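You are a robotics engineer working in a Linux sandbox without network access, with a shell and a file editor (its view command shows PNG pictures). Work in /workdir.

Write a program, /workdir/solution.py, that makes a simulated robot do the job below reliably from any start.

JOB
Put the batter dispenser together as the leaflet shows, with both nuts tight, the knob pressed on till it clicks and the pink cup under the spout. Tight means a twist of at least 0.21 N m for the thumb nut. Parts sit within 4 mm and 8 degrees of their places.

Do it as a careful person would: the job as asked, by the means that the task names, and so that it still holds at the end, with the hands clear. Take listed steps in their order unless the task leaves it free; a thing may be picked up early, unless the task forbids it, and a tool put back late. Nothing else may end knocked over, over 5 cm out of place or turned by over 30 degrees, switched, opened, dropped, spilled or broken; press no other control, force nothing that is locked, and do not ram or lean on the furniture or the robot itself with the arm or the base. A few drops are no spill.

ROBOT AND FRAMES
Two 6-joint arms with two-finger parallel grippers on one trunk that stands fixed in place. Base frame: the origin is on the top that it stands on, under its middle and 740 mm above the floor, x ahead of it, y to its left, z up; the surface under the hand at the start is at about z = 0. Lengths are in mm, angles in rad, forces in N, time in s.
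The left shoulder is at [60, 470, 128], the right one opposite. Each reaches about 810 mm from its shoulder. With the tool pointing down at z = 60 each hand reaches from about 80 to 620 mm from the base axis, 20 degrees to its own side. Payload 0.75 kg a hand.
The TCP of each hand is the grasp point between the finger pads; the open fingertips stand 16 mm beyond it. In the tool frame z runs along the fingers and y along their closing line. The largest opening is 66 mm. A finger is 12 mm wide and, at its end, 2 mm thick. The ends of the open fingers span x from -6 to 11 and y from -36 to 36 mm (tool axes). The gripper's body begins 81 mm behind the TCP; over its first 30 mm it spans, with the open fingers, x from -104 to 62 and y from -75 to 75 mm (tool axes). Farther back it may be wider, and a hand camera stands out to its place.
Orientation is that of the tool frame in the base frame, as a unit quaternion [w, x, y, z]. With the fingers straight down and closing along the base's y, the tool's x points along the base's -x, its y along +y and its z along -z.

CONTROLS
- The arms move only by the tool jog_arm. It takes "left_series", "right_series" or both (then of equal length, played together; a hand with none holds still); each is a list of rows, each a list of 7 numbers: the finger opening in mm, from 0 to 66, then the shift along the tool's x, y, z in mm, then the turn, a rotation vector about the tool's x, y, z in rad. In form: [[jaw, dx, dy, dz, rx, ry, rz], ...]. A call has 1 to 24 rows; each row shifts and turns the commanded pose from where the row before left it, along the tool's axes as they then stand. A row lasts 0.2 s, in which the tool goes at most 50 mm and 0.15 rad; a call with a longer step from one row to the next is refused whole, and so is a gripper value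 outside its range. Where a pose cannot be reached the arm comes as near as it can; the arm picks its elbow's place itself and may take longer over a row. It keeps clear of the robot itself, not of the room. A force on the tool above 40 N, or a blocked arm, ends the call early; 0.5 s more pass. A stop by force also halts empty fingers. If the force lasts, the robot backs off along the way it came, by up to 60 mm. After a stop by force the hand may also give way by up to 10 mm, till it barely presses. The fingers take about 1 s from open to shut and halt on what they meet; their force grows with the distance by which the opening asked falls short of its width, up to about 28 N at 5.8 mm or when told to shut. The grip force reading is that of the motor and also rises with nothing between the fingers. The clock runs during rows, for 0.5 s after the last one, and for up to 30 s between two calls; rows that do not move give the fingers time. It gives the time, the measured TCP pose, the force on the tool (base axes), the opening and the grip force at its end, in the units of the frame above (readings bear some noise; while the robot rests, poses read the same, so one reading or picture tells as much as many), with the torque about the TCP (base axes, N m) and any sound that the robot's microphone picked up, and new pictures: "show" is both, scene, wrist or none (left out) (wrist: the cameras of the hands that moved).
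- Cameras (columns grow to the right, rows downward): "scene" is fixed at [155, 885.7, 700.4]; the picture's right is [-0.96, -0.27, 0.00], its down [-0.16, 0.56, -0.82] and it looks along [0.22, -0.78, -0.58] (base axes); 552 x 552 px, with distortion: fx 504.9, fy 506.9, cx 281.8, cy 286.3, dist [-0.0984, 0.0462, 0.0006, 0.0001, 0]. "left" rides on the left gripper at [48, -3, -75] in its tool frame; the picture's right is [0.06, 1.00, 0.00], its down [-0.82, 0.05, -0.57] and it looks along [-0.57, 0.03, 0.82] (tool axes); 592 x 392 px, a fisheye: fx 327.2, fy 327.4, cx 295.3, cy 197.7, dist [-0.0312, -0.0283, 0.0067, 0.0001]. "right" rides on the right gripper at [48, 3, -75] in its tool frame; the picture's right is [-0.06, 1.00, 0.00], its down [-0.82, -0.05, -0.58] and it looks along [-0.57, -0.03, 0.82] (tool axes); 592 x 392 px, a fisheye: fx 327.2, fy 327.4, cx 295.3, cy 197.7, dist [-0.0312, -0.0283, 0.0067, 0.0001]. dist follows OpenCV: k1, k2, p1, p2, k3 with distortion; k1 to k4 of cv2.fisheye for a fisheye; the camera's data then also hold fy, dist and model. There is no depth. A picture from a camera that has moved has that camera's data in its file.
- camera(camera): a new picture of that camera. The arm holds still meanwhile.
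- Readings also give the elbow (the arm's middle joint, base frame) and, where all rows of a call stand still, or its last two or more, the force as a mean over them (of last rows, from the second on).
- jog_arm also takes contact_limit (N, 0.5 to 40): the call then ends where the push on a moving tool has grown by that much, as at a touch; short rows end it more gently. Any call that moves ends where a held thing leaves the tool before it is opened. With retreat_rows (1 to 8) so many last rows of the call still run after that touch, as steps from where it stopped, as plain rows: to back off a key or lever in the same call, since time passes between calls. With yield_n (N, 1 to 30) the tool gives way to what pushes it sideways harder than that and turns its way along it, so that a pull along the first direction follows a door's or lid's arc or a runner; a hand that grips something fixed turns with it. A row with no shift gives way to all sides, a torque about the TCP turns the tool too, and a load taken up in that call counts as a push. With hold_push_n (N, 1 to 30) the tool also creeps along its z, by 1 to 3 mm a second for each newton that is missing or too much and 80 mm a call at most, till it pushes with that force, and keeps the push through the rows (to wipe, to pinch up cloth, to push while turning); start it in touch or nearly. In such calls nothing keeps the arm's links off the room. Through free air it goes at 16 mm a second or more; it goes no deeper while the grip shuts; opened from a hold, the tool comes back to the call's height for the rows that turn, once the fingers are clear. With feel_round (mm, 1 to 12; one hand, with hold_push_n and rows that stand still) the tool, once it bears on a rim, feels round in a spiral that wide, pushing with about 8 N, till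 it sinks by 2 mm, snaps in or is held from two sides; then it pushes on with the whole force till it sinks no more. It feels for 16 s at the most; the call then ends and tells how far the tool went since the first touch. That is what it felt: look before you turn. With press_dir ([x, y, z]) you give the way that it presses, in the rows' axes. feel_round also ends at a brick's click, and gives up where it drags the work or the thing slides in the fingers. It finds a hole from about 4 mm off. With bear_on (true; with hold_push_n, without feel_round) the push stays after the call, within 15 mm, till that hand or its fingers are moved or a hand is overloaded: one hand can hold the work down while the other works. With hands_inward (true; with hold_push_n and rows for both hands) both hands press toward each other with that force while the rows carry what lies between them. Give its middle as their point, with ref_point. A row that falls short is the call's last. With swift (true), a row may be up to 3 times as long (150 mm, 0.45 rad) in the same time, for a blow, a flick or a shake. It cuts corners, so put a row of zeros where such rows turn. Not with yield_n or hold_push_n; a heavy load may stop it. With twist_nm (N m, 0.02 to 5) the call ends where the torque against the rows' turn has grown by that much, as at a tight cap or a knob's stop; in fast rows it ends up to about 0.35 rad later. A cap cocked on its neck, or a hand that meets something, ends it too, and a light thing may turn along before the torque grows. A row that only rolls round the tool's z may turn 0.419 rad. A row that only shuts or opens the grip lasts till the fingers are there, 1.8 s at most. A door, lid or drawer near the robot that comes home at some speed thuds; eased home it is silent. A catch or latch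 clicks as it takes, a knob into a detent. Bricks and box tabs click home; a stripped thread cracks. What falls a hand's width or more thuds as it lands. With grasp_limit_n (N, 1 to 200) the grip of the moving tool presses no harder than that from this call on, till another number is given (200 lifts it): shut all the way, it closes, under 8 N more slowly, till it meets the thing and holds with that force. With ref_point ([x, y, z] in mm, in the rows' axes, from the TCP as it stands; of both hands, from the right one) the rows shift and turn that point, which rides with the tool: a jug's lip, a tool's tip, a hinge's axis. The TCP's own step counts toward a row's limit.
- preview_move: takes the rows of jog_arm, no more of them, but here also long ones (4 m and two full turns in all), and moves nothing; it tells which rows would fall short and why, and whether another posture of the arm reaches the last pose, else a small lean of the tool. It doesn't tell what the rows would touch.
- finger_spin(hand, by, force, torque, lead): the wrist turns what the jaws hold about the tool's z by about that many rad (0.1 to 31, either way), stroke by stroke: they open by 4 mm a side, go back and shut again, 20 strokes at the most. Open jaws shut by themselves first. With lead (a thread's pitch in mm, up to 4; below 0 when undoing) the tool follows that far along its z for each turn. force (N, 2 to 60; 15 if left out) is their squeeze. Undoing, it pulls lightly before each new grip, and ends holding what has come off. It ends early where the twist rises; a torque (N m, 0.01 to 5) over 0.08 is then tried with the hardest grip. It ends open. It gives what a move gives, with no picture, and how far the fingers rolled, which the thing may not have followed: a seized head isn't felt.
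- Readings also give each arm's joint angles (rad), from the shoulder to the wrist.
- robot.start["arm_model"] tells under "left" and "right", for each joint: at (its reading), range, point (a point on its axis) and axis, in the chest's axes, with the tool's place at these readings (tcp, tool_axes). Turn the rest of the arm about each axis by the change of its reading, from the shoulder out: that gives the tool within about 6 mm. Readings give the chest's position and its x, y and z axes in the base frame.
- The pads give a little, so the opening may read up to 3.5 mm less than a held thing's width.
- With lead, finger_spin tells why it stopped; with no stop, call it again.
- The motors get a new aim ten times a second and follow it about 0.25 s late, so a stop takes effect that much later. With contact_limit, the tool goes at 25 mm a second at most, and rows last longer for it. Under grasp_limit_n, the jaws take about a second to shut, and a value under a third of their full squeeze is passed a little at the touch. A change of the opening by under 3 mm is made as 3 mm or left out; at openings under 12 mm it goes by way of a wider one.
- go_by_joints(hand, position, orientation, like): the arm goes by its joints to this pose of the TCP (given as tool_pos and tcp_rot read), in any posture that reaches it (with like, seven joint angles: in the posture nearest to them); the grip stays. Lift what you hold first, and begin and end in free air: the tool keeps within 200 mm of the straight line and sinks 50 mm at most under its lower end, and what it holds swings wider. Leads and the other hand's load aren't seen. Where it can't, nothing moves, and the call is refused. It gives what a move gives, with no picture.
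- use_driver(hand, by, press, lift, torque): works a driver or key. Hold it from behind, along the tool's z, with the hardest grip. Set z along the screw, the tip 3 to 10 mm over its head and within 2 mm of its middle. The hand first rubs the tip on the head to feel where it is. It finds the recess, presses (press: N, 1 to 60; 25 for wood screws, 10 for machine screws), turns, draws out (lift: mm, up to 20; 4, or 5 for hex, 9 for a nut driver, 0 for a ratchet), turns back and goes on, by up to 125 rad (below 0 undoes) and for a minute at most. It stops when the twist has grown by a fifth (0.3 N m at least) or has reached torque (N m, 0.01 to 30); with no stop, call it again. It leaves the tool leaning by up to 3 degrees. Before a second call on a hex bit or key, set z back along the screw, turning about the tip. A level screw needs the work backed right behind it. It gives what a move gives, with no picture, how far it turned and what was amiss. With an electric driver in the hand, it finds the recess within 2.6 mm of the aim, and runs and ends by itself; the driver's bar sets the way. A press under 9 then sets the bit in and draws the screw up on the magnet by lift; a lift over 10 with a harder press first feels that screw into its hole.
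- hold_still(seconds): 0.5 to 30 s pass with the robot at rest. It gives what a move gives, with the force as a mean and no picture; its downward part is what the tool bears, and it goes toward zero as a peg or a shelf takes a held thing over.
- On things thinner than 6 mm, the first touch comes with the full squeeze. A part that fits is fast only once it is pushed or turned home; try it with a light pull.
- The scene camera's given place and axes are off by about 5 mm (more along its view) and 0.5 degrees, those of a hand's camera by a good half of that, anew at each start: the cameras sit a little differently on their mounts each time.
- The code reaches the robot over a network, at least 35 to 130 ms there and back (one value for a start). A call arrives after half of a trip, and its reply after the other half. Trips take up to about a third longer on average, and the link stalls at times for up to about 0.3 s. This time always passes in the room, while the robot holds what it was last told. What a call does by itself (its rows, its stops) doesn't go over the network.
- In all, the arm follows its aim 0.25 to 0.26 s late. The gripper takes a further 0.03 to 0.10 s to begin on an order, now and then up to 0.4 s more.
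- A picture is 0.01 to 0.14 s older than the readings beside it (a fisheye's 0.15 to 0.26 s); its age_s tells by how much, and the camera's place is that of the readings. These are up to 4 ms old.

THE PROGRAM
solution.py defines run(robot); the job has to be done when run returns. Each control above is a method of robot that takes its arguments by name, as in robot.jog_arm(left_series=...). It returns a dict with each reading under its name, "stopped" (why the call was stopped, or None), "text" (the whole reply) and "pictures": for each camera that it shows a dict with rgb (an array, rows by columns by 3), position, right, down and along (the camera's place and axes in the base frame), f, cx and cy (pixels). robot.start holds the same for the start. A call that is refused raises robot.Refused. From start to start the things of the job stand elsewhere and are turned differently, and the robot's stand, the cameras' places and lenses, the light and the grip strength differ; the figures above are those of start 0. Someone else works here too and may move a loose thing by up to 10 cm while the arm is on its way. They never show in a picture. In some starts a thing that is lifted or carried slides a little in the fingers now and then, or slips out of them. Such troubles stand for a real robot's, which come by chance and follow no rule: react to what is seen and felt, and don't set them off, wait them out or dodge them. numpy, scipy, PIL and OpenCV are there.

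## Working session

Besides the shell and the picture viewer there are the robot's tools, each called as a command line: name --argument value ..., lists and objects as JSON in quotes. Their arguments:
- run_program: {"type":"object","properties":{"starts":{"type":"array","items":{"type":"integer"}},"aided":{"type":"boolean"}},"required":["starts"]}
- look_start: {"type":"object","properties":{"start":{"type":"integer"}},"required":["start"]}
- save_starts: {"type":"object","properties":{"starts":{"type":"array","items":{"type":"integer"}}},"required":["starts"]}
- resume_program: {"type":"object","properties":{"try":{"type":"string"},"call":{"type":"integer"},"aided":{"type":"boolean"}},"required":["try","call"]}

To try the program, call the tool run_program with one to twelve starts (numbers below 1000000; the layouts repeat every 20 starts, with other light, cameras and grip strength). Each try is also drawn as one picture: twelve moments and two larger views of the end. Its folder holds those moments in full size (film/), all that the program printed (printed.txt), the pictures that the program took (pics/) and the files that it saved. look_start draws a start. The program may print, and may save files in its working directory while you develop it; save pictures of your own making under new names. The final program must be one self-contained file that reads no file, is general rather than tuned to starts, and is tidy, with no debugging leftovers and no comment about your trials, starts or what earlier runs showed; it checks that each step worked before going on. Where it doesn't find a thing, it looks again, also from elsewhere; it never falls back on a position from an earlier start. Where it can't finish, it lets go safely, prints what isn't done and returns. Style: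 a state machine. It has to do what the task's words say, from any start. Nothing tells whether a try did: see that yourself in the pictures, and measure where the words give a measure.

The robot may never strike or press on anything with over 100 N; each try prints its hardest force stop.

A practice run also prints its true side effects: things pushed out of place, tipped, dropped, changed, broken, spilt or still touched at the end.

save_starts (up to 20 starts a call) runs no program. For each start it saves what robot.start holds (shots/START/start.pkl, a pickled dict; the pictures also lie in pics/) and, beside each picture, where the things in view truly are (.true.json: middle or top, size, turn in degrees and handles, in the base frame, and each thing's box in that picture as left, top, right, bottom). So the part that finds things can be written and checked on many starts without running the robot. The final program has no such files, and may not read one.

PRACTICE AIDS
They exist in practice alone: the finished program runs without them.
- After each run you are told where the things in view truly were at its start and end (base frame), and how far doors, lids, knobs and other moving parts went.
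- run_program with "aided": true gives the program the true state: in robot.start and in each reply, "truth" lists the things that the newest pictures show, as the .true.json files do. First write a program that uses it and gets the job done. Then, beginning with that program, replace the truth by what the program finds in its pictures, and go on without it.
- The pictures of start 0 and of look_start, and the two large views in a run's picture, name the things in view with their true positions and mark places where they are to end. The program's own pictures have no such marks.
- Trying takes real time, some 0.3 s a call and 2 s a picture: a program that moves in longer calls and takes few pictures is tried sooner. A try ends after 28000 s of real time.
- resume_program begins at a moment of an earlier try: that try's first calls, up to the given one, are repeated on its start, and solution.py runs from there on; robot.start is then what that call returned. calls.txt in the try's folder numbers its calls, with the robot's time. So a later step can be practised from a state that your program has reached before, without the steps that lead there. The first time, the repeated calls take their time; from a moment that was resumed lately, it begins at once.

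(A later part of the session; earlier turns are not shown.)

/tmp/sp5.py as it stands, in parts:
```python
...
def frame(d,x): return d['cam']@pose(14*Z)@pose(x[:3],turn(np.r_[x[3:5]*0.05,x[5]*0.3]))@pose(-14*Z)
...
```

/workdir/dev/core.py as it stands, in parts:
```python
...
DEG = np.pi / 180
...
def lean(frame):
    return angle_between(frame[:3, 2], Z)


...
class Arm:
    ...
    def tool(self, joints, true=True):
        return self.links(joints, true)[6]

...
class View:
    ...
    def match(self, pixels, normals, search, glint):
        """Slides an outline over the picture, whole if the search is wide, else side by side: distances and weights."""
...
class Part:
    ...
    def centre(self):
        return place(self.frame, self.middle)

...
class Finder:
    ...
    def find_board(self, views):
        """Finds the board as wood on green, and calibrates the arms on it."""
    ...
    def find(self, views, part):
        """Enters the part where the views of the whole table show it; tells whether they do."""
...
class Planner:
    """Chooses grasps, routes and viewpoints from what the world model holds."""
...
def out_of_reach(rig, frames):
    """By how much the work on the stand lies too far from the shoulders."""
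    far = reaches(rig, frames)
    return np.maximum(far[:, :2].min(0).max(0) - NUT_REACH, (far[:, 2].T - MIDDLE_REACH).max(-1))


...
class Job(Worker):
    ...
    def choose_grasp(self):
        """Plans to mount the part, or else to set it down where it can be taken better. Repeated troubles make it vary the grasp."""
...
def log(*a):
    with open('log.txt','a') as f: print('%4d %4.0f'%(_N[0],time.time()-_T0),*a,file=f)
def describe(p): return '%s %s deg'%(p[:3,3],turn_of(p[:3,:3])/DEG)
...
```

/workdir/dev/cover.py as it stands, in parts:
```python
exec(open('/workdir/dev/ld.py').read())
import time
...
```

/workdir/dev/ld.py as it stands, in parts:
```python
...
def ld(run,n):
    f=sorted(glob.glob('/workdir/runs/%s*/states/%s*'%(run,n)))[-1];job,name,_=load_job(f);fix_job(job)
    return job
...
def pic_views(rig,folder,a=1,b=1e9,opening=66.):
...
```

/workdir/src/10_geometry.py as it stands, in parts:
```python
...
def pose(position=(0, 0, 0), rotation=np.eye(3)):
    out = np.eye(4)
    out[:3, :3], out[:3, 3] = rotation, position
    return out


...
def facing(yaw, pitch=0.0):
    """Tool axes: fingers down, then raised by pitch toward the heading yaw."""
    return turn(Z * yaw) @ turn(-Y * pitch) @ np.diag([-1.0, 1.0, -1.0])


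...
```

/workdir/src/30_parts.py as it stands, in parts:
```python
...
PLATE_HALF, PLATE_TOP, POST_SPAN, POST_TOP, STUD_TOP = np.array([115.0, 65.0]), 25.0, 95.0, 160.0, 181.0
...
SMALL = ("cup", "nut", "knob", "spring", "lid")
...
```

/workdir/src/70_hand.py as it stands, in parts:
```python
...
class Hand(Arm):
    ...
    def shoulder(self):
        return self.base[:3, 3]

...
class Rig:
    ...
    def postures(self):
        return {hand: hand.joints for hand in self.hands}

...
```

```bash
cd /workdir; ls runs/059_start1213/states | head -5; cat > /tmp/t2.py <<'E'
exec(open('/workdir/dev/ld.py').read())
import time
def fresh():
    j=ld('059_start1213','0000_survey');return j
core.debug_views=lambda *a:None
core.log=lambda *a:None
for a,b in ((1,30),(417,441),(464,502)):
    j=fresh();V=pic_views(j.rig,'/workdir/runs/064_start2033',a,b)
    print('views',[v.n for v in V])
    j.finder.find_board(V);print('board',describe(j.board.frame))
    for p in j.stock:
        if j.finder.find(V,p): print('  ',p.name,np.round(p.centre()),'tilt %.0f yaw %.0f'%(lean(p.frame)/DEG,np.arctan2(p.frame[1,0],p.frame[0,0])/DEG),np.round(p.frame[:3,2],2))
        else: print('  ',p.name,'-')
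    pickle.dump((j,V),open('/tmp/j2033_%d.pkl'%a,'wb'))
E
OMP_NUM_THREADS=1 python3 /tmp/t2.py; ls runs/064_start2033/pics/*.png | xargs -n1 basename | sort -n | head -70 | tr '\n' ' '
```

```text
0000_survey.pkl
0033_next_step.pkl
0033_ready_stand.pkl
0037_clear_site.pkl
0041_pick.pkl
views [5, 8, 10, 13, 15, 18, 22, 24, 27, 29]
board [359.8 -58.2  -0. ] [-0.  -0.  -0.6] deg
   stand [ 466. -126.  104.] tilt 3 yaw 4 [0.1 0.  1. ]
   leaflet [698. 286.  95.] tilt 29 yaw 0 [0.5 0.  0.9]
   lid [ 201. -225.   26.] tilt 1 yaw 1 [-0.  0.  1.]
   yoke [348. 229.  27.] tilt 1 yaw 180 [-0.  0.  1.]
   funnel [ 393. -396.   82.] tilt 0 yaw 5 [-0.  0.  1.]
   cup [256. -54.  27.] tilt 1 yaw -92 [-0.  0.  1.]
   knob [482.  85.  25.] tilt 1 yaw -0 [0. 0. 1.]
   rod [ 458. -243.  106.] tilt 0 yaw -6 [-0.  0.  1.]
   nut [355. 109.  20.] tilt 1 yaw 158 [-0. -0.  1.]
   nut [186. 208.  13.] tilt 90 yaw -85 [-1.  -0.1 -0. ]
   spring [ 504. -271.   28.] tilt 2 yaw 0 [ 0. -0.  1.]
views [417, 419, 421, 423, 425, 427, 430, 432, 435, 437, 439, 441]
board [354.7 -55.9  -0. ] [ 0.  -0.  -1.1] deg
   stand [405. -32. 109.] tilt 0 yaw 91 [0. 0. 1.]
   leaflet [699. 284.  94.] tilt 29 yaw 1 [ 0.5 -0.   0.9]
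   lid [ 195. -222.   27.] tilt 0 yaw -138 [-0. -0.  1.]
   yoke -
   funnel [ 386. -395.   81.] tilt 0 yaw 5 [-0.  0.  1.]
   cup [405. -33.  54.] tilt 1 yaw -0 [ 0. -0.  1.]
   knob [483.  84.  25.] tilt 1 yaw 167 [-0.  0.  1.]
   rod [ 453. -243.  107.] tilt 0 yaw -3 [-0.  0.  1.]
   nut [189. 207.  12.] tilt 60 yaw -167 [-0.8 -0.2  0.5]
   nut -
   spring [ 499. -270.   27.] tilt 3 yaw -0 [0. 0. 1.]
views [464, 466, 468, 470, 472, 474, 476, 479, 481, 484, 486, 489, 491, 493, 495, 497, 500, 502]
board [356.4 -54.7  -0. ] [-0.  -0.  -1.1] deg
   stand [405. -32. 110.] tilt 0 yaw 91 [-0. -0.  1.]
   leaflet [700. 285.  95.] tilt 29 yaw 0 [0.5 0.  0.9]
   lid [ 196. -222.   27.] tilt 0 yaw -176 [-0. -0.  1.]
   yoke -
   funnel [ 388. -394.   81.] tilt 0 yaw -0 [-0.  0.  1.]
   cup -
   knob [484.  85.  25.] tilt 2 yaw -156 [0. 0. 1.]
   rod [ 454. -242.  107.] tilt 0 yaw 3 [-0.  0.  1.]
   nut [184. 206.  12.] tilt 40 yaw -18 [0.6 0.2 0.8]
   nut -
   spring [ 500. -270.   27.] tilt 2 yaw -0 [0. 0. 1.]
000_left.png 000_right.png 000_scene.png 005_left.png 008_left.png 010_left.png 013_left.png 015_left.png 018_left.png 022_right.png 024_right.png 027_right.png 029_right.png 032_right.png 034_right.png 039_right.png 041_left.png 044_left.png 048_left.png 052_left.png 056_left.png 066_left.png 068_left.png 081_right.png 084_left.png 089_left.png 093_left.png 100_right.png 107_right.png 147_left.png 149_left.png 152_left.png 154_left.png 156_left.png 159_right.png 162_right.png 164_right.png 166_right.png 168_right.png 172_left.png 174_right.png 176_right.png 178_right.png 182_right.png 185_left.png 187_left.png 189_left.png 192_left.png 194_left.png 196_left.png 199_right.png 201_right.png 203_right.png 206_right.png 208_right.png 210_right.png 214_left.png 217_left.png 222_right.png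 226_right.png 242_right.png 245_right.png 246_left.png 248_right.png 249_left.png 260_right.png 261_left.png 264_right.png 265_left.png 267_left.png 
```

```bash
cd /workdir; cat > /tmp/t2.py <<'E'
exec(open('/workdir/dev/ld.py').read())
import time
core.debug_views=lambda *a:None
core.log=lambda *a:None
for a,b in ((147,168),(185,208),(379,401)):
    j=ld('059_start1213','0000_survey');V=pic_views(j.rig,'/workdir/runs/064_start2033',a,b)
    print('views',[v.n for v in V])
    j.finder.find_board(V);print('board',j.board.frame is not None and describe(j.board.frame))
    if j.board.frame is None: continue
    for p in j.stock:
        if p.name in('stand','cup','knob','nut'):
          if j.finder.find(V,p): print('  ',p.name,np.round(p.centre()),'tilt %.0f yaw %.0f'%(lean(p.frame)/DEG,np.arctan2(p.frame[1,0],p.frame[0,0])/DEG),np.round(p.frame[:3,2],2), out_of_reach(j.rig,p.frame) if p.name=='stand' else '')
          else: print('  ',p.name,'-')
for a in (376,379,382,392,399,401):
    v=pic_views(j.rig,'/workdir/runs/064_start2033',a,a)[0];print(a,v.owner.tool(v.joints[v.owner])[:3,3])
E
OMP_NUM_THREADS=1 python3 /tmp/t2.py
```

```text
views [147, 149, 152, 154, 156, 159, 162, 164, 166, 168]
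board [356.4 -55.4  -0. ] [-0.  -0.  -1.1] deg
   stand [376. -21. 109.] tilt 0 yaw 102 [-0. -0.  1.] -8.178257356631036
   cup [252. -51.  27.] tilt 0 yaw 4 [-0.  0.  1.] 
   knob [480.  86.  24.] tilt 1 yaw 102 [-0.  0.  1.] 
   nut [185. 207.   6.] tilt 14 yaw -179 [-0.2  0.1  1. ] 
   nut [286. 142.  19.] tilt 2 yaw -2 [-0.  0.  1.] 
views [185, 187, 189, 192, 194, 196, 199, 201, 203, 206, 208]
board [355.  -55.2  -0. ] [-0. -0. -1.] deg
   stand [376. -21. 109.] tilt 0 yaw 102 [-0.  0.  1.] -8.49921965649321
   cup [245.  -1.  28.] tilt 0 yaw 4 [0. 0. 1.] 
   knob [479.  86.  25.] tilt 1 yaw -0 [0. 0. 1.] 
   nut [190. 206.   7.] tilt 48 yaw 175 [-0.7  0.1  0.7] 
   nut [286. 142.  20.] tilt 2 yaw 6 [-0. -0.  1.] 
views [379, 380, 382, 383, 392, 393, 399, 401]
board False
376 [234.3 -39.3  67.6]
379 [ 392.4 -119.9  231.9]
382 [ 395.8 -121.8  218.5]
392 [ 393.8 -120.7  206. ]
399 [ 395.6 -119.   209.2]
401 [ 395.8 -119.   208.8]
```

```bash
cd /workdir; cat runs/060_start2004/printed.txt; grep -l "in stroke\|in tighten" runs/0[456]*/printed.txt | while read f; do echo $f; grep "in stroke\|in tighten" $f | cut -c1-170; done; grep -n -A32 "def roll(" src/70_hand.py; grep -n -A22 "def jog(" src/70_hand.py
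```

```text
Trouble in ready_stand: a move was stopped: stopped in row 7 (right hand): the held thing left the tool; the commanded pose is now the measured one
Trouble in pick: a move was stopped: stopped in row 7 (left hand): the held thing left the tool; the commanded pose is now the measured one
Trouble in pick: the funnel has slipped
The dispenser is put together.
runs/040_start181/printed.txt
Trouble in tighten: a move was stopped: stopped in row 1 (left hand): the held thing left the tool; the commanded pose is now the measured one
runs/040_start190/printed.txt
Trouble in tighten: a turn was stopped: stopped in row 3 (left hand): the held thing left the tool; the commanded pose is now the measured one
Trouble in tighten: a move was stopped: stopped in row 1 (left hand): the held thing left the tool; the commanded pose is now the measured one
Trouble in stroke: a turn was stopped: stopped in row 5 (left hand): the held thing left the tool; the commanded pose is now the measured one
Trouble in stroke: a turn was stopped: stopped in row 5 (left hand): the held thing left the tool; the commanded pose is now the measured one
Trouble in stroke: a turn was stopped: stopped in row 5 (left hand): the held thing left the tool; the commanded pose is now the measured one
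Trouble in tighten: a turn was stopped: stopped in row 3 (left hand): the held thing left the tool; the commanded pose is now the measured one
runs/040_start193/printed.txt
Trouble in tighten: a turn was stopped: stopped in row 3 (left hand): the held thing left the tool; the commanded pose is now the measured one
Trouble in stroke: a turn was stopped: stopped in row 4 (right hand): the held thing left the tool; the commanded pose is now the measured one
runs/057_start221/printed.txt
Trouble in stroke: a turn was stopped: stopped in row 8 (left hand): the held thing left the tool; the commanded pose is now the measured one
runs/064_start2033/printed.txt
Trouble in stroke: a turn was stopped: stopped in row 17 (right hand): the held thing left the tool; the commanded pose is now the measured one
201:    def roll(self, hand, angle):
202-        """Turns the last joint alone, clockwise as the hand sees it."""
203-        count = int(abs(angle) / 0.35) + 1
204-        reply = self.jog({hand: [[hand.jaw, 0, 0, 0, 0, 0, angle / count]] * count + [[hand.jaw, 0, 0, 0, 0, 0, 0]] * 2})
205-        hand.command = hand.command - np.eye(6)[5] * hand.side * angle
206-        if reply["stopped"]:
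207-            self.resync(hand)
208-            raise Trouble("a turn was stopped: %s" % reply["stopped"])
209-
210-    def push(self, hand, force, rows, **options):
211-        """Presses straight down with a force while so many rows pass."""
212-        down = -hand.now()[2, :3]
213-        self.jog({hand: [[hand.jaw, 0, 0, 0, 0, 0, 0]] * rows}, hold_push_n=force, press_dir=down.tolist(), **options)
214-        self.resync(hand)
215-
216-    def set_jaws(self, hands, opening, force=200):
217-        for hand in hands:
218-            hand.jaw, hand.last_gape = opening, hand.jaw or hand.last_gape
219-        self.play({hand: [hand.command] for hand in hands}, rest=6 if force < 20 else 4, grasp_limit_n=force)
220-
221-
128:    def jog(self, series, **options):
129-        try:
130-            reply = self.robot.jog_arm(**{hand.name + "_series": np.asarray(rows).tolist() for hand, rows in series.items()}, **options)
131-        except self.robot.Refused as refusal:
132-            raise Trouble("a move was refused: %s" % refusal) from None
133-        self.note(reply)
134-        self.clicks += any(line.startswith("heard") and ("snap" in line or "click" in line) for line in reply["text"].splitlines())
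135-        return reply
136-
137-    def postures(self):
138-        return {hand: hand.joints for hand in self.hands}
139-
140-    def openings(self):
141-        return {hand: hand.opening for hand in self.hands}
142-
143-    def picture(self, hand):
144-        picture = self.robot.camera(camera=hand.name)["pictures"][hand.name]
145-        tool = camera_pose(picture) @ inverse(hand.nominal_mount)
146-        hand.joints = hand.read_posture(hand.joints, tool[:3, 3], tool[:3, :3], (0.05, 0.0001))
147-        self.world.loosen(hand, hand.UNREST)
148-        return View(picture, hand, self.postures(), self.openings())
149-
150-    def play(self, tracks, stride=35.0, rest=1, **options):
```

```bash
cd /workdir; python3 - <<'E'
import cv2,numpy as np
ims=[]
for n,(x,y) in (('392_right',(298,165)),('393_left',(300,195)),('399_right',(300,165)),('401_right',(300,170)),('432_right',(208,318)),('435_right',(175,118))):
    im=cv2.imread('runs/064_start2033/pics/%s.png'%n);im=(255*(im/255.)**0.55).astype(np.uint8)
    im=cv2.copyMakeBorder(im,100,100,100,100,0)[y+20:y+180,x+20:x+180];im=cv2.resize(im,None,fx=3,fy=3,interpolation=cv2.INTER_CUBIC)[::-1,::-1].copy();cv2.putText(im,n,(5,20),0,0.6,(0,255,255),2);ims.append(im)
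cv2.imwrite('/tmp/m0.png',np.vstack([np.hstack(ims[:3]),np.hstack(ims[3:])]))
E
```

```text
(no output)
```

View /tmp/m0.png

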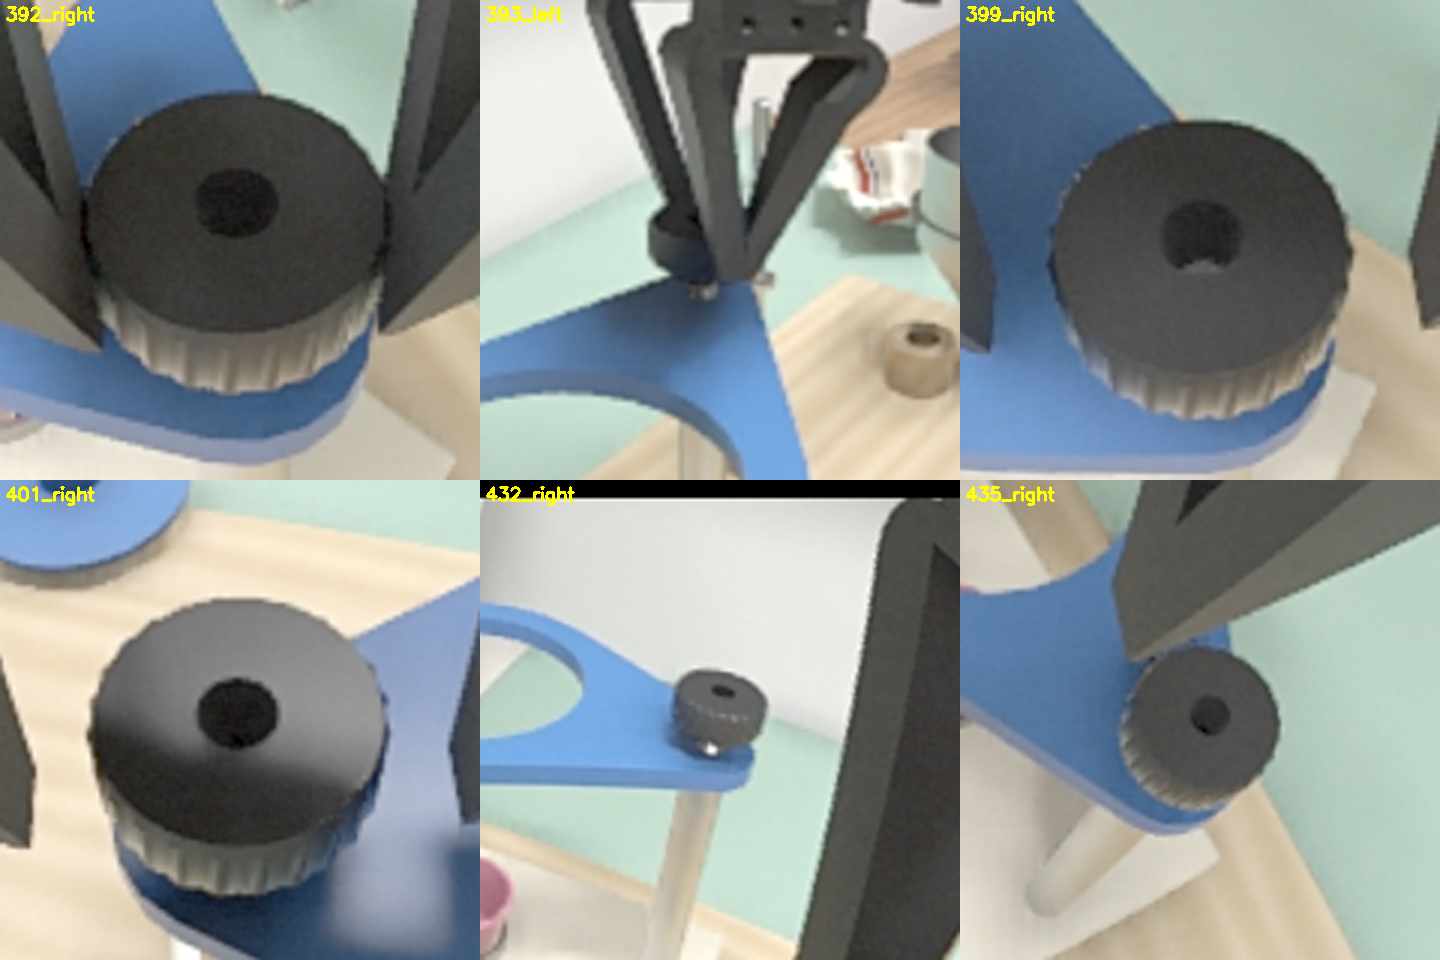

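```bash
cd /workdir; grep -n -B22 -A6 "TROUBLE a turn was stopped" runs/057_start221/log.txt | cut -c1-230 | head -60; grep -h "   stroke" runs/059*/log.txt runs/063*/log.txt | awk '{print $4,$6,$8}' | sort -k3,3nr | awk '$3>1.5{n++; if($2>0.15)b++; if($2>0.25)c++} END{print n,b,c}'; grep -h "   stroke" runs/059*/log.txt runs/063*/log.txt | awk '$8>1.5' | sort -k6,6nr | head -12
```

```text
259- 321  542    stroke 2.70 twist 0.04 height 6.5 [ 4.6 -8.9  8.4] [ 1.7 -1.8 -1.5] [-2.1 -0.1 24.9] 29.9
260- 321  542 STATE regrip the first nut tight
261- 322  544      STRAIN [-1.8  2.9 -4.5] 4 4
262- 329  548    follow stand 5 0.87 394 [ 87.  90.  94. 100.  50.  52.]
263- 329  549    nut [-0.   0.1  6.3] [-0.  0.  0.] deg hand [ 1.3  0.5 -0.8] [1.1 3.  0. ] deg stand [361.7 -27.3  12.3]
264- 334  552 STATE stroke the first nut tight
265- 335  557    stroke 5.40 twist 0.07 height 5.3 [ 1.9 -3.5  0. ] [-0.1 -0.7 -0.6] [ 0.1 -0.  28.4] 30.6
266- 335  557 STATE regrip the first nut tight
267- 340  561    follow stand 5 0.88 412 [ 87. 100.  95.  94.  58.  54.]
268- 340  561    nut [0.1 0.1 5.2] [-0.  0.  0.] deg hand [-0.6  0.9 -2.5] [ 0.2 -0.3  0. ] deg stand [361.6 -27.2  12.3]
269- 350  568 STATE stroke the first nut tight
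270- 351  571    stroke 5.10 twist 0.04 height 4.2 [ 3.1 -8.5  7.5] [-0.8 -1.7 -1.5] [ 0.8  0.  29.5] 30.6
271- 351  571 STATE regrip the first nut tight
272- 356  576    follow stand 5 0.87 402 [86. 97. 96. 94. 58. 54.]
273- 356  576    nut [-0.   0.   4.2] [-0.  0.  0.] deg hand [-1.7  0.1 -3. ] [-0.1 -0.8  0. ] deg stand [361.6 -27.   12.3]
274- 359  579 STATE stroke the first nut tight
275- 360  584    stroke 5.20 twist 0.01 height 3.1 [ 1.9 -3.5  0. ] [-0.1 -1.9 -0.6] [ 0.3 -0.1 26.7] 31.3
276- 360  584 STATE regrip the first nut tight
277- 366  588    follow stand 5 0.86 412 [ 85. 100.  94.  97.  64.  57.]
278- 366  588    nut [ 0.  -0.   3.1] [-0.  0.  0.] deg hand [ 1.7 -2.3 -1.8] [-0.1 -0.7 -0. ] deg stand [361.6 -26.9  12.3]
279- 374  594 STATE stroke the first nut tight
280- 375  596   <jog_arm> stopped in row 8 (left hand): the held thing left the tool; the commanded pose is now the measured one stopped in row 8 (left hand): the held thing left the tool; the commanded pose is now the measured on
281: 375  596 TROUBLE a turn was stopped: stopped in row 8 (left hand): the held thing left the tool; the commanded pose is now the measured one 
282- 375  596 STATE recover the first nut tight
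283- 377  600 STATE survey the first nut tight
284- 404  623    board [363.2 -71.5  -0.1] [ 0.  -0.   0.1] deg (np.float64(0.7851717902350813), 2765)
285- 404  626    follow stand 5 0.39 2690 [28. 30. 48. 28. 30. 43. 31. 42. 45. 40. 39. 45. 20. 31.  0. 18.  0. 22. 42. 32. 40. 45.  0. 33. 31. 23. 23. 15.  0. 21. 13. 20. 19. 18.  0. 27. 76. 87. 85. 82. 76. 73. 89. 92. 75. 83. 50.
286- 404  629    follow stand 24 0.37 2759 [35. 32. 18. 30. 29. 42. 55. 50. 41. 46. 29. 34. 47. 57.  0. 33.  0. 51. 54. 72. 69. 70.  0. 47. 67. 60. 60. 39.  0. 78. 79. 62. 64. 76.  0. 71. 78. 92. 87. 85. 75. 73. 90. 94. 75. 84. 49
287- 404  638       stand bonus 0.05 support 0.65 3929 [373.6 -21.7 109.2] tilt 0
265 1 1
 354  639    stroke 0.30 twist 0.38 height 6.9 [-1.8  5.8  6.5] [ 0.5 -0.4 -1.1] [ 8.7 -2.7 19.3] 30.8
 449  811    stroke 2.80 twist 0.10 height 6.4 [-1.7 -2.2  1.4] [-0.2 -1.  -0.8] [ 0.5 -0.8 25. ] 30.4
 588  935    stroke 0.70 twist 0.10 height 1.7 [-2.8  3.3 -5.8] [-0.2  0.2  0. ] [-0.3  0.5 23. ] 31.4
 279  509    stroke 0.70 twist 0.09 height 1.9 [ 1.6 -1.9  0.3] [ 0.1 -0.2 -0.1] [-1.2 -0.5 24.2] 31.5
 480  780    stroke 2.90 twist 0.09 height 6.4 [-1.1 -1.2  9. ] [ 0.3  0.8 -1.5] [-1.8  0.2 24.3] 30.1
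 531  862    stroke 2.10 twist 0.09 height 6.6 [-5.7  7.8  2.3] [-0.7 -0.1 -0.6] [ 1.2  0.9 26.5] 30.0
 559  952    stroke 0.56 twist 0.09 height 1.9 [ 0.8 -2.  -0.5] [ 0.  0. -0.] [ 0.4  0.1 24.5] 31.1
 609 1004    stroke 5.60 twist 0.09 height 3.0 [ 2.9  3.  -0.2] [-0.2  0.1 -0.4] [-0.3 -0.1 26.3] 30.4
 314  573    stroke 2.90 twist 0.08 height 6.4 [-7.4 -8.5 14.8] [ 0.2 -0.7 -2. ] [-0.7 -1.3 24.5] 30.0
 359  621    stroke 5.30 twist 0.08 height 3.1 [ 3.2  2.1 -0.1] [-0.2 -1.  -0.4] [ 1.9  0.6 23.4] 30.7
 390  629    stroke 4.82 twist 0.08 height 2.0 [-1.5 -2.8  0.2] [ 0.2  0.  -0.3] [ 0.4 -0.3 25. ] 31.4
 459  781    stroke 5.60 twist 0.08 height 3.0 [-0.4  2.1 -0.8] [-0.4 -0.  -0.5] [-0.6  0.6 25.4] 30.4
```

```bash
cd /workdir; python3 - <<'E'
import glob,re
rows=[]
for f in glob.glob('runs/0[56]*/log.txt'):
    L=[l.split() for l in open(f) if re.match(r' *\d+ +\d+ ',l)]
    first={};last={};st={};s=None
    for l in L:
        n,t=int(l[0]),int(l[1])
        if len(l)>3 and l[2]=='STATE': s=' '.join(l[3:7])
        first.setdefault(n,t);last[n]=t;st[n]=st.get(n,[])+[s]
    for n in first: rows.append((last[n]-first[n],f,n,list(dict.fromkeys(st[n]))))
rows.sort(key=lambda r:-r[0])
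for r in rows[:14]:print(r)
print([r for r in rows if any('choose_grasp' in (s or '') for s in r[3])][:6])
E
cat > /tmp/t3.py <<'E'
exec(open('/workdir/dev/ld.py').read())
j=ld('059_start1213','0000_survey');h=j.rig.left
for d in range(490,560,5):
    out=[]
    for z in (12+168+22,12+STUD_TOP+16+22,12+168+7+22+45):
        t=pose(h.shoulder()*[1,1,0]+[d*.64,-d*.768,z],facing(-0.8));q=h.postures(t,margin=0.08);out.append(round(q[0][2],2) if q else None)
    print(d,out)
print(STUD_TOP,POST_TOP,PLATE_HALF,SMALL)
E
python3 /tmp/t3.py; sed -n 44,140p src/30_parts.py; cat src/10_geometry.py | head -30; grep -n -B2 -A14 "def note" src/70_hand.py
```

```text
(449, 'runs/063_start1304/log.txt', 671, ['next_step the second nut', 'assess the second nut', 'choose_grasp the second nut', 'recover the second nut', 'survey the second nut'])
(309, 'runs/063_start1304/log.txt', 721, ['next_step the second nut', 'assess the second nut', 'choose_grasp the second nut', 'recover the second nut', 'survey the second nut'])
(273, 'runs/063_start1304/log.txt', 773, ['next_step the second nut', 'assess the second nut', 'choose_grasp the second nut', 'pick the second nut'])
(202, 'runs/063_start1314/log.txt', 28, ['survey None', 'next_step None', 'ready_stand the cup in'])
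(192, 'runs/055_start1164/log.txt', 28, ['survey None', 'next_step None', 'ready_stand the cup in'])
(188, 'runs/055_start1104/log.txt', 28, ['survey None', 'next_step None', 'ready_stand the cup in'])
(184, 'runs/055_start1055/log.txt', 28, ['survey None', 'next_step None', 'ready_stand the cup in'])
(184, 'runs/055_start1038/log.txt', 28, ['survey None', 'next_step None', 'ready_stand the cup in'])
(183, 'runs/063_start1304/log.txt', 28, ['survey None', 'next_step None', 'ready_stand the cup in'])
(183, 'runs/058_start231/log.txt', 28, ['survey None', 'next_step None', 'ready_stand the cup in'])
(182, 'runs/063_start1307/log.txt', 28, ['survey None', 'next_step None', 'ready_stand the cup in'])
(181, 'runs/063_start1312/log.txt', 28, ['survey None', 'next_step None', 'ready_stand the cup in'])
(180, 'runs/063_start1301/log.txt', 28, ['survey None', 'next_step None', 'ready_stand the cup in'])
(180, 'runs/063_start1318/log.txt', 28, ['survey None', 'next_step None', 'ready_stand the cup in'])
[(449, 'runs/063_start1304/log.txt', 671, ['next_step the second nut', 'assess the second nut', 'choose_grasp the second nut', 'recover the second nut', 'survey the second nut']), (309, 'runs/063_start1304/log.txt', 721, ['next_step the second nut', 'assess the second nut', 'choose_grasp the second nut', 'recover the second nut', 'survey the second nut']), (273, 'runs/063_start1304/log.txt', 773, ['next_step the second nut', 'assess the second nut', 'choose_grasp the second nut', 'pick the second nut']), (121, 'runs/056_start208/log.txt', 570, ['next_step the second nut', 'assess the second nut', 'choose_grasp the second nut', 'pick the second nut']), (84, 'runs/056_start209/log.txt', 692, ['next_step the second nut', 'assess the second nut', 'choose_grasp the second nut', 'pick the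 second nut']), (32, 'runs/063_start1318/log.txt', 957, ['next_step the spring over', 'assess the spring over', 'choose_grasp the spring over', 'recover the spring over', 'survey the spring over'])]
490 [np.float64(0.97), np.float64(0.83), np.float64(0.68)]
495 [np.float64(0.93), np.float64(0.78), np.float64(0.62)]
500 [np.float64(0.89), np.float64(0.73), np.float64(0.54)]
505 [np.float64(0.84), np.float64(0.67), np.float64(0.45)]
510 [np.float64(0.8), np.float64(0.61), np.float64(0.29)]
515 [np.float64(0.74), np.float64(0.53), None]
520 [np.float64(0.69), np.float64(0.43), None]
525 [np.float64(0.62), None, None]
530 [np.float64(0.55), None, None]
535 [np.float64(0.45), None, None]
540 [np.float64(0.28), None, None]
545 [None, None, None]
550 [None, None, None]
555 [None, None, None]
181.0 160.0 [115.  65.] ('cup', 'nut', 'knob', 'spring', 'lid')
    return [Slab((0.5, 210, 148), (0.5, 0, 148)), prop]


def stand_solids():
    post = [(0, PLATE_TOP), (7.9, PLATE_TOP), (7.9, POST_TOP), (3.85, POST_TOP), (3.85, 179.5), (3, STUD_TOP), (0, STUD_TOP)]
    return [Slab((115, 65, 7.5), 17.5 * Z, 2), tube(21.6, 24.7, 7.5, PLATE_TOP * Z),
            Lathe(post, POST_SPAN * X, soft=(4,)), Lathe(post, -POST_SPAN * X, soft=(4,))]


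def cup_solids():
    return [Lathe([(0, 0), (18.4, 0), (23.9, 28.7), (25.25, 29.5), (25, 30.5), (22.7, 30), (17.6, 1.4), (0, 1.4)], soft=(2, 3, 4))]


def yoke_solids():
    return [Lozenge(60, 16, POST_SPAN, 45.6, 4.45, YOKE_THICKNESS)]


def nut_solids():
    return [Lathe([(4.1, 0), (7.9, 0), (7.9, 6.2), (15.5, 6.2), (15.5, 17), (4, 17), (4.1, 0)])]


def funnel_solids():
    return [Lathe([(6, 0), (8.9, 0), (8.9, 31), (45, 79.2), (45, FLANGE), (51, FLANGE), (51, 97.6), (45, 97.6), (45, 133.3), (46.25, 134.6),
                   (44.75, FUNNEL_TOP), (43.8, 134.7), (44, 79), (6, 31), (6, 0)], soft=(2, 3, 8, 9, 10, 12, 13))]


def rod_solids():
    return [Lathe([(0, 0), (3.9, 0), (3.9, 28.9), (8.55, 34.3), (8.55, 44.7), (3.9, 48.7), (3.9, 98.9), (8.85, 98.9),
                   (8.85, COLLAR_TOP), (3.9, COLLAR_TOP), (3.9, 183.8), (2.7, ROD_TOP), (0, ROD_TOP)], soft=(3, 4))]


def coil_solids(phase):
    """The spring as it is seen from very near."""
    turns = np.linspace(0, 7.5, 1000)
    angles = 2 * np.pi * turns + phase
    return [Wire(np.c_[6.8 * np.cos(angles), 6.8 * np.sin(angles), np.interp(turns, (0.6, 6.9), (0.88, 27.12))], 0.7)]


def spring_solids():
    wire = 0.65 * np.array([(np.cos(angle), np.sin(angle)) for angle in np.arange(9) * np.pi / 4])
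    return [Lathe(wire + (6.7, height), soft=range(9)) for height in (1.35, 26.6)] + [Lathe([(7.35, 1.85), (7.35, 25.1)])]


def lid_solids():
    return [Lathe([(4.85, 0), (40.6, 0), (43, LID_SKIRT), (47, LID_SKIRT), (47, 11.5), (12.9, 11.5), (12.9, 29.6), (4.85, 29.6), (4.85, 0)])]


def knob_solids():
    return [Lathe([(0, 16), (4.3, 16), (4.3, 0), (8.9, 0), (8.9, 12), (15, 12), (15, 21.9), (12, 25), (0, 25), (0, 16)], soft=(1,))]


SOLIDS = dict(board=board_solids, leaflet=leaflet_solids, stand=stand_solids, cup=cup_solids, yoke=yoke_solids, nut=nut_solids,
              funnel=funnel_solids, rod=rod_solids, spring=spring_solids, lid=lid_solids, knob=knob_solids)


# -------------------------------------------------------------- the robot's own shape

FINGERTIP, WIDEST, LINK_RADII = 16.0, 66.0, (50.0, 42.0)
HAND_BODY = [Hull.box((-27, 27), (-77, 77), (-112, -76)), Hull.box((25, 63), (-16, 16), (-100, -68)),
             Hull.box((-116, -25), (-28, 28), (-162, -95)), Hull.box((-37, 37), (-36, 36), (-235, -112))]
FINGER = [(-3, 0, FINGERTIP), (8, 0, FINGERTIP), (-3, 2.5, FINGERTIP), (8, 2.5, FINGERTIP),
          (-28, 4, -43), (24, 4, -43), (-28, 26, -43), (24, 26, -43), (-28, 4, -80), (28, 4, -80), (-28, 27, -80), (28, 27, -80)]


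@functools.lru_cache(None)
def finger_hulls(opening):
    return [Hull([(x, side * (opening / 2 + y), z) for x, y, z in FINGER]) for side in (-1, 1)]


def segment_gap(points, a, b):
    share = np.clip((points - a) @ (b - a) / ((b - a) @ (b - a)), 0, 1)
    return norm(points - a - share[:, None] * (b - a))


def arm_hides(frames, opening, points, eye):
    """Which of the points an arm with these link frames hides from the eye."""
    hidden = np.zeros(len(points), bool)
    for hull in finger_hulls(round(opening)) + HAND_BODY:
        hidden |= hull.hides(local(frames[6], points), local(frames[6], eye), 1.5)
    way, far = unit(points - eye), norm(points - eye)
    for a, b, radius in zip(frames[1:3], frames[2:4], LINK_RADII):
        knots = line(a[:3, 3], b[:3, 3], 30)[0] - eye
        along = way @ knots.T
        hidden |= ((norm(knots) ** 2 - along ** 2 < radius ** 2) & (along > 0) & (along < far[:, None])).any(1)
    return hidden


def arm_skin(frames, opening):
    """Points on an arm with these link frames."""
    points = [place(frames[6], hull.skin(12)) for hull in finger_hulls(round(opening)) + HAND_BODY]
    for a, b, radius in zip(frames[1:3], frames[2:4], LINK_RADII):
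        way = b[:3, 3] - a[:3, 3]
        sleeve = Lathe([(0, -radius), (radius, -20), (radius, norm(way) + 20), (0, norm(way) + radius)])
        points.append(place(pose(a[:3, 3], swing(Z, way)), sleeve.skin(25)))
    return np.vstack(points)


"""Puts the batter dispenser together: cup, yoke, nuts, funnel, rod, spring, lid, knob.

All parts are found and followed by fitting their outlines to the pictures. The same
fit calibrates both arms, so poses below are true poses: 4 x 4 matrices, in mm.
"""
import collections
import functools
import itertools

import cv2
import numpy as np
from scipy.ndimage import gaussian_filter
from scipy.sparse import csr_matrix
from scipy.sparse.csgraph import shortest_path
from scipy.spatial import ConvexHull, cKDTree
from scipy.spatial.transform import Rotation

X, Y, Z = np.eye(3)
DEG = np.pi / 180


# ------------------------------------------------------------------------- geometry

def norm(v):
    return np.linalg.norm(v, axis=-1)


def unit(v):
    v = np.asarray(v, float)
    return v / (norm(v)[..., None] + 1e-12)
24-        self.home = self.postures(pose((290, 380 * side, 330), facing(-0.37 * side, 0.2)))[0]
25-
26:    def note(self, reply):
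27-        angles = np.delete(reply[self.name + "_joint angles"], 2)
28-        rotation = Rotation.from_quat(np.roll(reply[self.name + "_tcp_rot"], -1)).as_matrix()
29-        self.joints = self.read_posture(angles, reply[self.name + "_tool_pos"], rotation, (0.1, 0.002))
30-        self.opening, self.force = reply[self.name + "_opening"], np.array(reply[self.name + "_wrist_force"])
31-        self.twist = -rotation[:, 2] @ reply[self.name + "_ft_torque"]
32-
33-    def now(self):
34-        return self.tool(self.joints)
35-
36-    def shoulder(self):
37-        return self.base[:3, 3]
38-
39-    def friction(self, joints):
40-        """Sag and half the dead band of each joint."""
--
122-        return self.right if hand is self.left else self.left
123-
124:    def note(self, reply):
125-        for hand in self.hands:
126-            hand.note(reply)
127-
128-    def jog(self, series, **options):
129-        try:
130-            reply = self.robot.jog_arm(**{hand.name + "_series": np.asarray(rows).tolist() for hand, rows in series.items()}, **options)
131-        except self.robot.Refused as refusal:
132-            raise Trouble("a move was refused: %s" % refusal) from None
133-        self.note(reply)
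134-        self.clicks += any(line.startswith("heard") and ("snap" in line or "click" in line) for line in reply["text"].splitlines())
135-        return reply
136-
137-    def postures(self):
138-        return {hand: hand.joints for hand in self.hands}
```

```bash
cd /workdir; cat src/60_world.py | sed -n 1,110p; cat dev/sub.py; cat dev/dry.py
```

```text
# ------------------------------------------------------------------------ the world

SEEN, PROPPED_SEEN, CLEARLY_SEEN = 0.47, 0.55, 0.72


def spread(across, up, tilt, spin=0.0):
    return np.array([across, across, up, tilt, tilt, spin]) + 1e-4


class Part:
    """A rigid thing. Its frame is given in the world, or in the tool of the arm that holds it; its mark is the middle of its colour."""

    def __init__(self, name):
        self.name, self.solids, self.grip = name, SOLIDS[name](), GRIPS.get(name, [None])[0]
        self.skin = np.vstack([solid.skin(5 if self.grip else 12) for solid in self.solids])
        self.middle = (self.skin.min(0) + self.skin.max(0)) / 2
        self.reach, self.mark = norm(self.skin - self.middle).max(), PLUG * Z if name == "rod" else self.middle
        self.frame, self.holder, self.held_solids = None, None, self.solids

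    def shape(self):
        return self.solids if self.holder is None else self.held_solids

    def glints(self):
        """A loose spring is known by its texture rather than by its outline."""
        return self.name == "spring" and self.holder is None

    def least_support(self):
        """How much of its outline has to lie on edges where it is expected; a black nut and a spring show less."""
        return SEEN - 0.09 * (self.name in ("nut", "spring"))

    def absorb(self, step):
        self.frame = nudged(self.frame @ pose(self.middle), step) @ pose(-self.middle)

    def pose_at(self, joints):
        return self.frame if self.holder is None else self.holder.tool(joints[self.holder]) @ self.frame

    def centre(self):
        return place(self.frame, self.middle)

    def spins(self):
        """The turns about its axis that leave the part as it is."""
        count = 2 if self.name in ("stand", "yoke") else 24
        return [pose(0 * Z, turn(Z * 2 * np.pi * i / count)) for i in range(count)]

    def hides(self, at, points, eye):
        points, eye = local(at, points), local(at, eye)
        way = unit(points - eye)
        near = norm(np.cross(way, self.middle - eye)) < self.reach
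        hidden = np.zeros(len(points), bool)
        if near.any():
            hidden[near] = np.any([solid.hides(points[near], eye) for solid in self.shape()], 0)
        return hidden

    def outline(self, at, eye, spacing):
        """Points, spacing rad apart, and tangents of the outline that the part does not hide itself."""
        step = spacing * max(norm(local(at, eye) - self.middle), 60)
        points, tangents = joined([solid.outline(local(at, eye), step) for solid in self.shape()])
        points, tangents = place(at, points), tangents @ at[:3, :3].T
        shown = ~self.hides(at, points, eye)
        return points[shown], tangents[shown]


class World:
    """Kalman filter over the arms' corrections and the parts' poses."""

    def __init__(self):
        self.slots, self.covariance, self.parts = {}, np.zeros((0, 0)), []

    def enter(self, item, spread):
        """Gives an item of the state a fresh uncertainty, a vector of spreads or a covariance."""
        size = len(self.covariance)
        if item not in self.slots:
            self.slots[item] = np.arange(size, size + len(spread))
            self.covariance = np.pad(self.covariance, (0, len(spread)))
        self.covariance[self.slots[item]] = self.covariance[:, self.slots[item]] = 0
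        self.loosen(item, spread)

    def loosen(self, item, spread):
        spread = np.asarray(spread, float)
        self.covariance[np.ix_(self.slots[item], self.slots[item])] += np.diag(spread ** 2) if spread.ndim == 1 else spread

    def loosen_together(self, parts, spread):
        """Allows for a common motion of some parts, about the first one's origin and along the world's axes."""
        motion = twists(pose(parts[0].frame[:3, 3])) * spread
        steps = np.vstack([twists(inverse(part.frame @ pose(part.middle))) @ motion for part in parts])
        slots = np.concatenate([self.slots[part] for part in parts])
        self.covariance[np.ix_(slots, slots)] += steps @ steps.T

    def put(self, part, frame, spread, holder=None):
        """Sets a part's frame; spread is along and about the axes of that frame's parent."""
        part.frame, part.holder = frame, holder
        axes = np.kron(np.eye(2), frame[:3, :3].T)
        self.enter(part, axes @ np.diag(np.square(spread)) @ axes.T)
        if part not in self.parts:
            self.parts.append(part)

    def attach(self, part, base, offset, spread):
        """Sets a part at an offset from its base, sharing that one's uncertainty."""
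        self.put(part, base.frame @ offset, spread)
        link = twists(inverse(part.frame @ pose(part.middle)) @ base.frame @ pose(base.middle))
        own, shared = self.slots[part], link @ self.covariance[self.slots[base]]
        self.covariance[own] += shared
        self.covariance[:, own] += shared.T
        self.loosen(part, shared[:, self.slots[base]] @ link.T)

    def lose(self, part):
        part.frame = part.holder = None
        if part in self.parts:
            self.parts.remove(part)

def sub(f,a,b):
    f='/workdir/src/'+[x for x in __import__('os').listdir('/workdir/src') if x.startswith(f)][0]
    s=open(f).read();assert s.count(a)==1,(f,a[:60],s.count(a));open(f,'w').write(s.replace(a,b))
def between(f,a,b,new):
    """replaces from the start of a up to (not including) b"""
    f='/workdir/src/'+[x for x in __import__('os').listdir('/workdir/src') if x.startswith(f)][0]
    s=open(f).read();assert s.count(a)==1,(f,a,s.count(a));i=s.index(a);j=len(s) if b is None else s.index(b,i+1);open(f,'w').write(s[:i]+new+s[j:])
"""dry run of the planning: teleporting robot, perfect sight. dry.py [layouts] [seed]"""
import sys,time
exec(open('/workdir/dev/ld.py').read())
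LINES=[]
def lg(*a): LINES.append(' '.join(str(x) for x in a))
core.log=lg;core.debug_views=lambda *a:None;core.truth_line=lambda *a:None;core.print=lambda *a:lg(*a)
class V:
    def __init__(s,h): s.eye=place(h.now(),h.mount[:3,3])
J=[None];LOWERING.update(knob=(5,12),nut=(1,12))
def move(s,paths,stride=35.,free=True):
    for h,p in paths.items():
        h.joints=h.command=np.array(p[-1])
        if h.jaw>0: h.opening=h.jaw
def set_jaws(s,hands,opening,force=200):
    j=J[0]
    for h in hands:
        h.jaw=opening;h.opening=opening or (16 if len(hands)>1 else j.part.grip.width)
def roll(s,h,a): h.joints=h.command=h.joints-np.eye(6)[5]*h.side*a;h.twist=0.5 if J[0].nut_height()<0.7 else 0.03
def push(s,*a,**k): s.clicks+=1
Rig.move,Rig.set_jaws,Rig.roll,Rig.push=move,set_jaws,roll,push
Rig.picture=lambda s,h:V(h);Rig.relax=lambda s,*h:None;Hand.strain=lambda s,p:np.zeros(3)
Hand.correction=lambda s,t,p,tilt,ease=0.3:s.path_through([t])[0]
Worker.follow=lambda *a,**k:1.0;World.support=lambda *a,**k:(1.0,100);World.fit=lambda *a,**k:None
def refind(s,v,p): return True
Job.survey=lambda s:s.next_step;Finder.refind=refind;Finder.find_coils=lambda *a:1.0
_let=Worker.let_go
def let_go(s,h,o):
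    p=s.load(h);_let(s,h,o)
    if p: p.frame=shifted(p.frame,Z*(s.finder.floor(place(p.frame,p.skin))-place(p.frame,p.skin)[:,2]).max()) if s.rest is not None else p.frame
Worker.let_go=let_go
def first_states():
    out={}
    for d in sorted(glob.glob('/workdir/runs/0[2-9]*_start*')):
        fs=[f for f in sorted(glob.glob(d+'/states/*next_step.pkl')) if int(f.split('/')[-1][:4])<40]
        if fs and int(d.split('/')[-1][:3])>=25: out[int(d.split('start')[-1])%20]=fs[0]
    return out
def jiggle(j,rng):
    """someone moves one or two small parts"""
    for p in rng.choice([p for p in j.stock if p.name in ('cup','nut','knob','spring','lid')],2,replace=False):
        for _ in range(30):
            f=shifted(p.frame,turn(Z*rng.uniform(0,7))@X*rng.uniform(40,100));c=place(f,p.skin)
            pts=np.vstack(j.planner.skins([p,j.board])+FIXTURES+[place(j.board.frame,s.skin(8)) for s in j.board.solids[1:]])
            fl=j.finder.floor(c)
            if cKDTree(pts[:,:2]).query(c[::5,:2])[0].min()>12 and np.ptp(fl)==0 and abs(local(j.board.frame,c)[:,1]).max()<420:
                p.frame=shifted(f,Z*(fl-c[:,2]).max());lg('moved',p.name,p.centre());break
def dry(L,f,seed=0):
    j,name,_=load_job(f);fix_job(j);J[0]=j;LINES.clear();t=time.time()
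    for p in j.stock+[j.board]:
        q=Part(p.name);p.grip,p.solids,p.skin=q.grip,q.solids,q.skin;p.held_solids=getattr(p,"held_solids",q.solids)
    if seed: jiggle(j,np.random.default_rng(seed*100+L))
    state=j.next_step;n=0;bad=None
    while state and n<400:
        n+=1;lg('STATE',state.__name__,j.step and j.step.label)
        try: state=state()
        except Trouble as e: bad='%s in %s at %s: %s'%(e,state.__name__,j.step.label,describe(j.part.pose_at(j.rig.postures())) if j.part and j.part.frame is not None else '');break
    relays=[LINES[i].split('put_by ')[1].split()[1] for i in range(len(LINES)) if 'STATE put_by' in LINES[i]]
    print(L,seed,'%.0fs'%(time.time()-t),'BAD '+bad if bad else 'ok','relays',relays,'carry' if any('carried' in l for l in LINES) else '',flush=True)
    open('/tmp/dry_%d_%d.txt'%(L,seed),'w').write('\n'.join(LINES))
    if bad: pickle.dump(j,open('/tmp/dry_%d_%d.pkl'%(L,seed),'wb'))
    return j
if __name__=='__main__':
    F=first_states()
    Ls=[int(x) for x in sys.argv[1].split(',')] if len(sys.argv)>1 and sys.argv[1]!='all' else sorted(F)
    seeds=[int(x) for x in sys.argv[2].split(',')] if len(sys.argv)>2 else [0]
    from multiprocessing import Pool
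    def one(a): dry(a[0],F[a[0]],a[1])
    with Pool(2) as p: p.map(one,[(L,s) for s in seeds for L in Ls],1)
```

```bash
cd /workdir; grep -h " stand \[.*reach" runs/05[5-9]*/log.txt runs/063*/log.txt | awk '{print $NF}' | sort -n | uniq -c | awk '$2>-15 && $2<30' | tr '\n' ';'; echo; grep -n "TROUBLE\|  plan\| plan \|reach" runs/063_start1304/log.txt | cut -c1-150 | head -24; cat > /tmp/t3.py <<'E'
exec(open('/workdir/dev/ld.py').read())
import time
old=Planner.best;N=[0,0]
def best(space,options,margins):
    N[0]+=1;N[1]+=len(options);return old(space,options,margins)
Planner.best=staticmethod(best)
for run,st in [a.split(':') for a in sys.argv[1:]]:
    j=ld(run,st);N[:]=0,0;t=time.process_time()
    print(run,st,'reach',out_of_reach(j.rig,j.stand.frame),j.part.centre(),lean(j.part.frame)/DEG)
    try: r=j.choose_grasp().__name__
    except Trouble as e: r=e
    print('   ',r,N,'%.0f s'%(time.process_time()-t),flush=True)
E
(OMP_NUM_THREADS=1 timeout 400 python3 /tmp/t3.py 056_start208:0570_choose 056_start209:0692_choose 063_start1304:0773_choose > /tmp/o1.txt &  OMP_NUM_THREADS=1 timeout 400 python3 /tmp/t3.py 063_start1304:0671_choose 063_start1318:1243_choose > /tmp/o2.txt; wait); cat /tmp/o1.txt /tmp/o2.txt
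```

```text
      1 -13;      2 -12;      1 -11;      1 -10;      1 -8;      1 -7;      1 -6;      1 -3;      1 -1;      1 -0;      1 2;      2 9;      6 10;      1 11;
62:  32  235 stand [462.1  34.3  12. ] [ 0.   0.  87.7] deg reach 72
89:  63  272 stand [462.9  34.6  12. ] [ 0.   0.  87.9] deg reach 72
110:  97  301 stand [462.1  35.   12. ] [ 0.   0.  87.9] deg reach 72
142: 170  387 stand [337.7  -8.2  12. ] [ 0.   0.  97.3] deg reach -35
148: 174  396 plan right 0.30 pitch 0 None
158: 190  412 TROUBLE dropped on purpose 
194: 243  507 plan left 0.29 pitch 15 None
204: 260  521 TROUBLE dropped on purpose 
254: 317  678 TROUBLE the yoke is not in sight 
295: 371  775 plan left 1.33 pitch 40 None
335: 420  823 plan left 0.24 pitch 0 None
468: 597 1041 plan left 0.07 pitch 0 [142.7  48.8  -0.1]
480: 620 1064 TROUBLE dropped on purpose 
496: 671 1598 TROUBLE there is no way to take the nut 
519: 721 2010 TROUBLE there is no way to take the nut 
542: 773 2364 plan right 4.07 pitch 135 [146.5 -69.   17.7]
571: 805 2419 plan right 2.04 pitch 60 [142.9  43.7   4.4]
599: 835 2460 plan right 1.00 pitch 0 None
731:1013 2681 plan right 0.18 pitch 30 None
767:1051 2729 plan right 0.49 pitch 45 None
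776:1067 2748 TROUBLE dropped on purpose 
821:1121 2847 plan right 0.47 pitch 20 None
877:1176 2931 plan left 0.34 pitch 25 None
917:1227 2990 plan left 0.52 pitch 25 None
056_start208 0570_choose reach -24.734054509702844 [406.1 123.9  20.9] 179.9966329723796
plan left 4.36 pitch 135 [266.8 167.9  29.9]
    pick [11432, 111867] 92 s
056_start209 0692_choose reach -30.72261319277635 [442.8 -13.3  20.6] 179.99397121951145
plan left 4.37 pitch 135 [258.2 128.6  27.2]
    pick [7018, 57937] 58 s
063_start1304 0773_choose reach -34.27501826364335 [ 69.5 250.5   9.1] 179.99924621102468
    there is no way to take the nut [20670, 268781] 215 s
063_start1304 0671_choose reach -34.55169080004248 [ 70.2 251.    9.1] 179.9970531245198
    there is no way to take the nut [19024, 261014] 211 s
063_start1318 1243_choose reach -51.64401032447074 [376.1 -24.3  17.3] 89.38775256684154
    there is no way to take the spring [1132, 4159] 10 s
```

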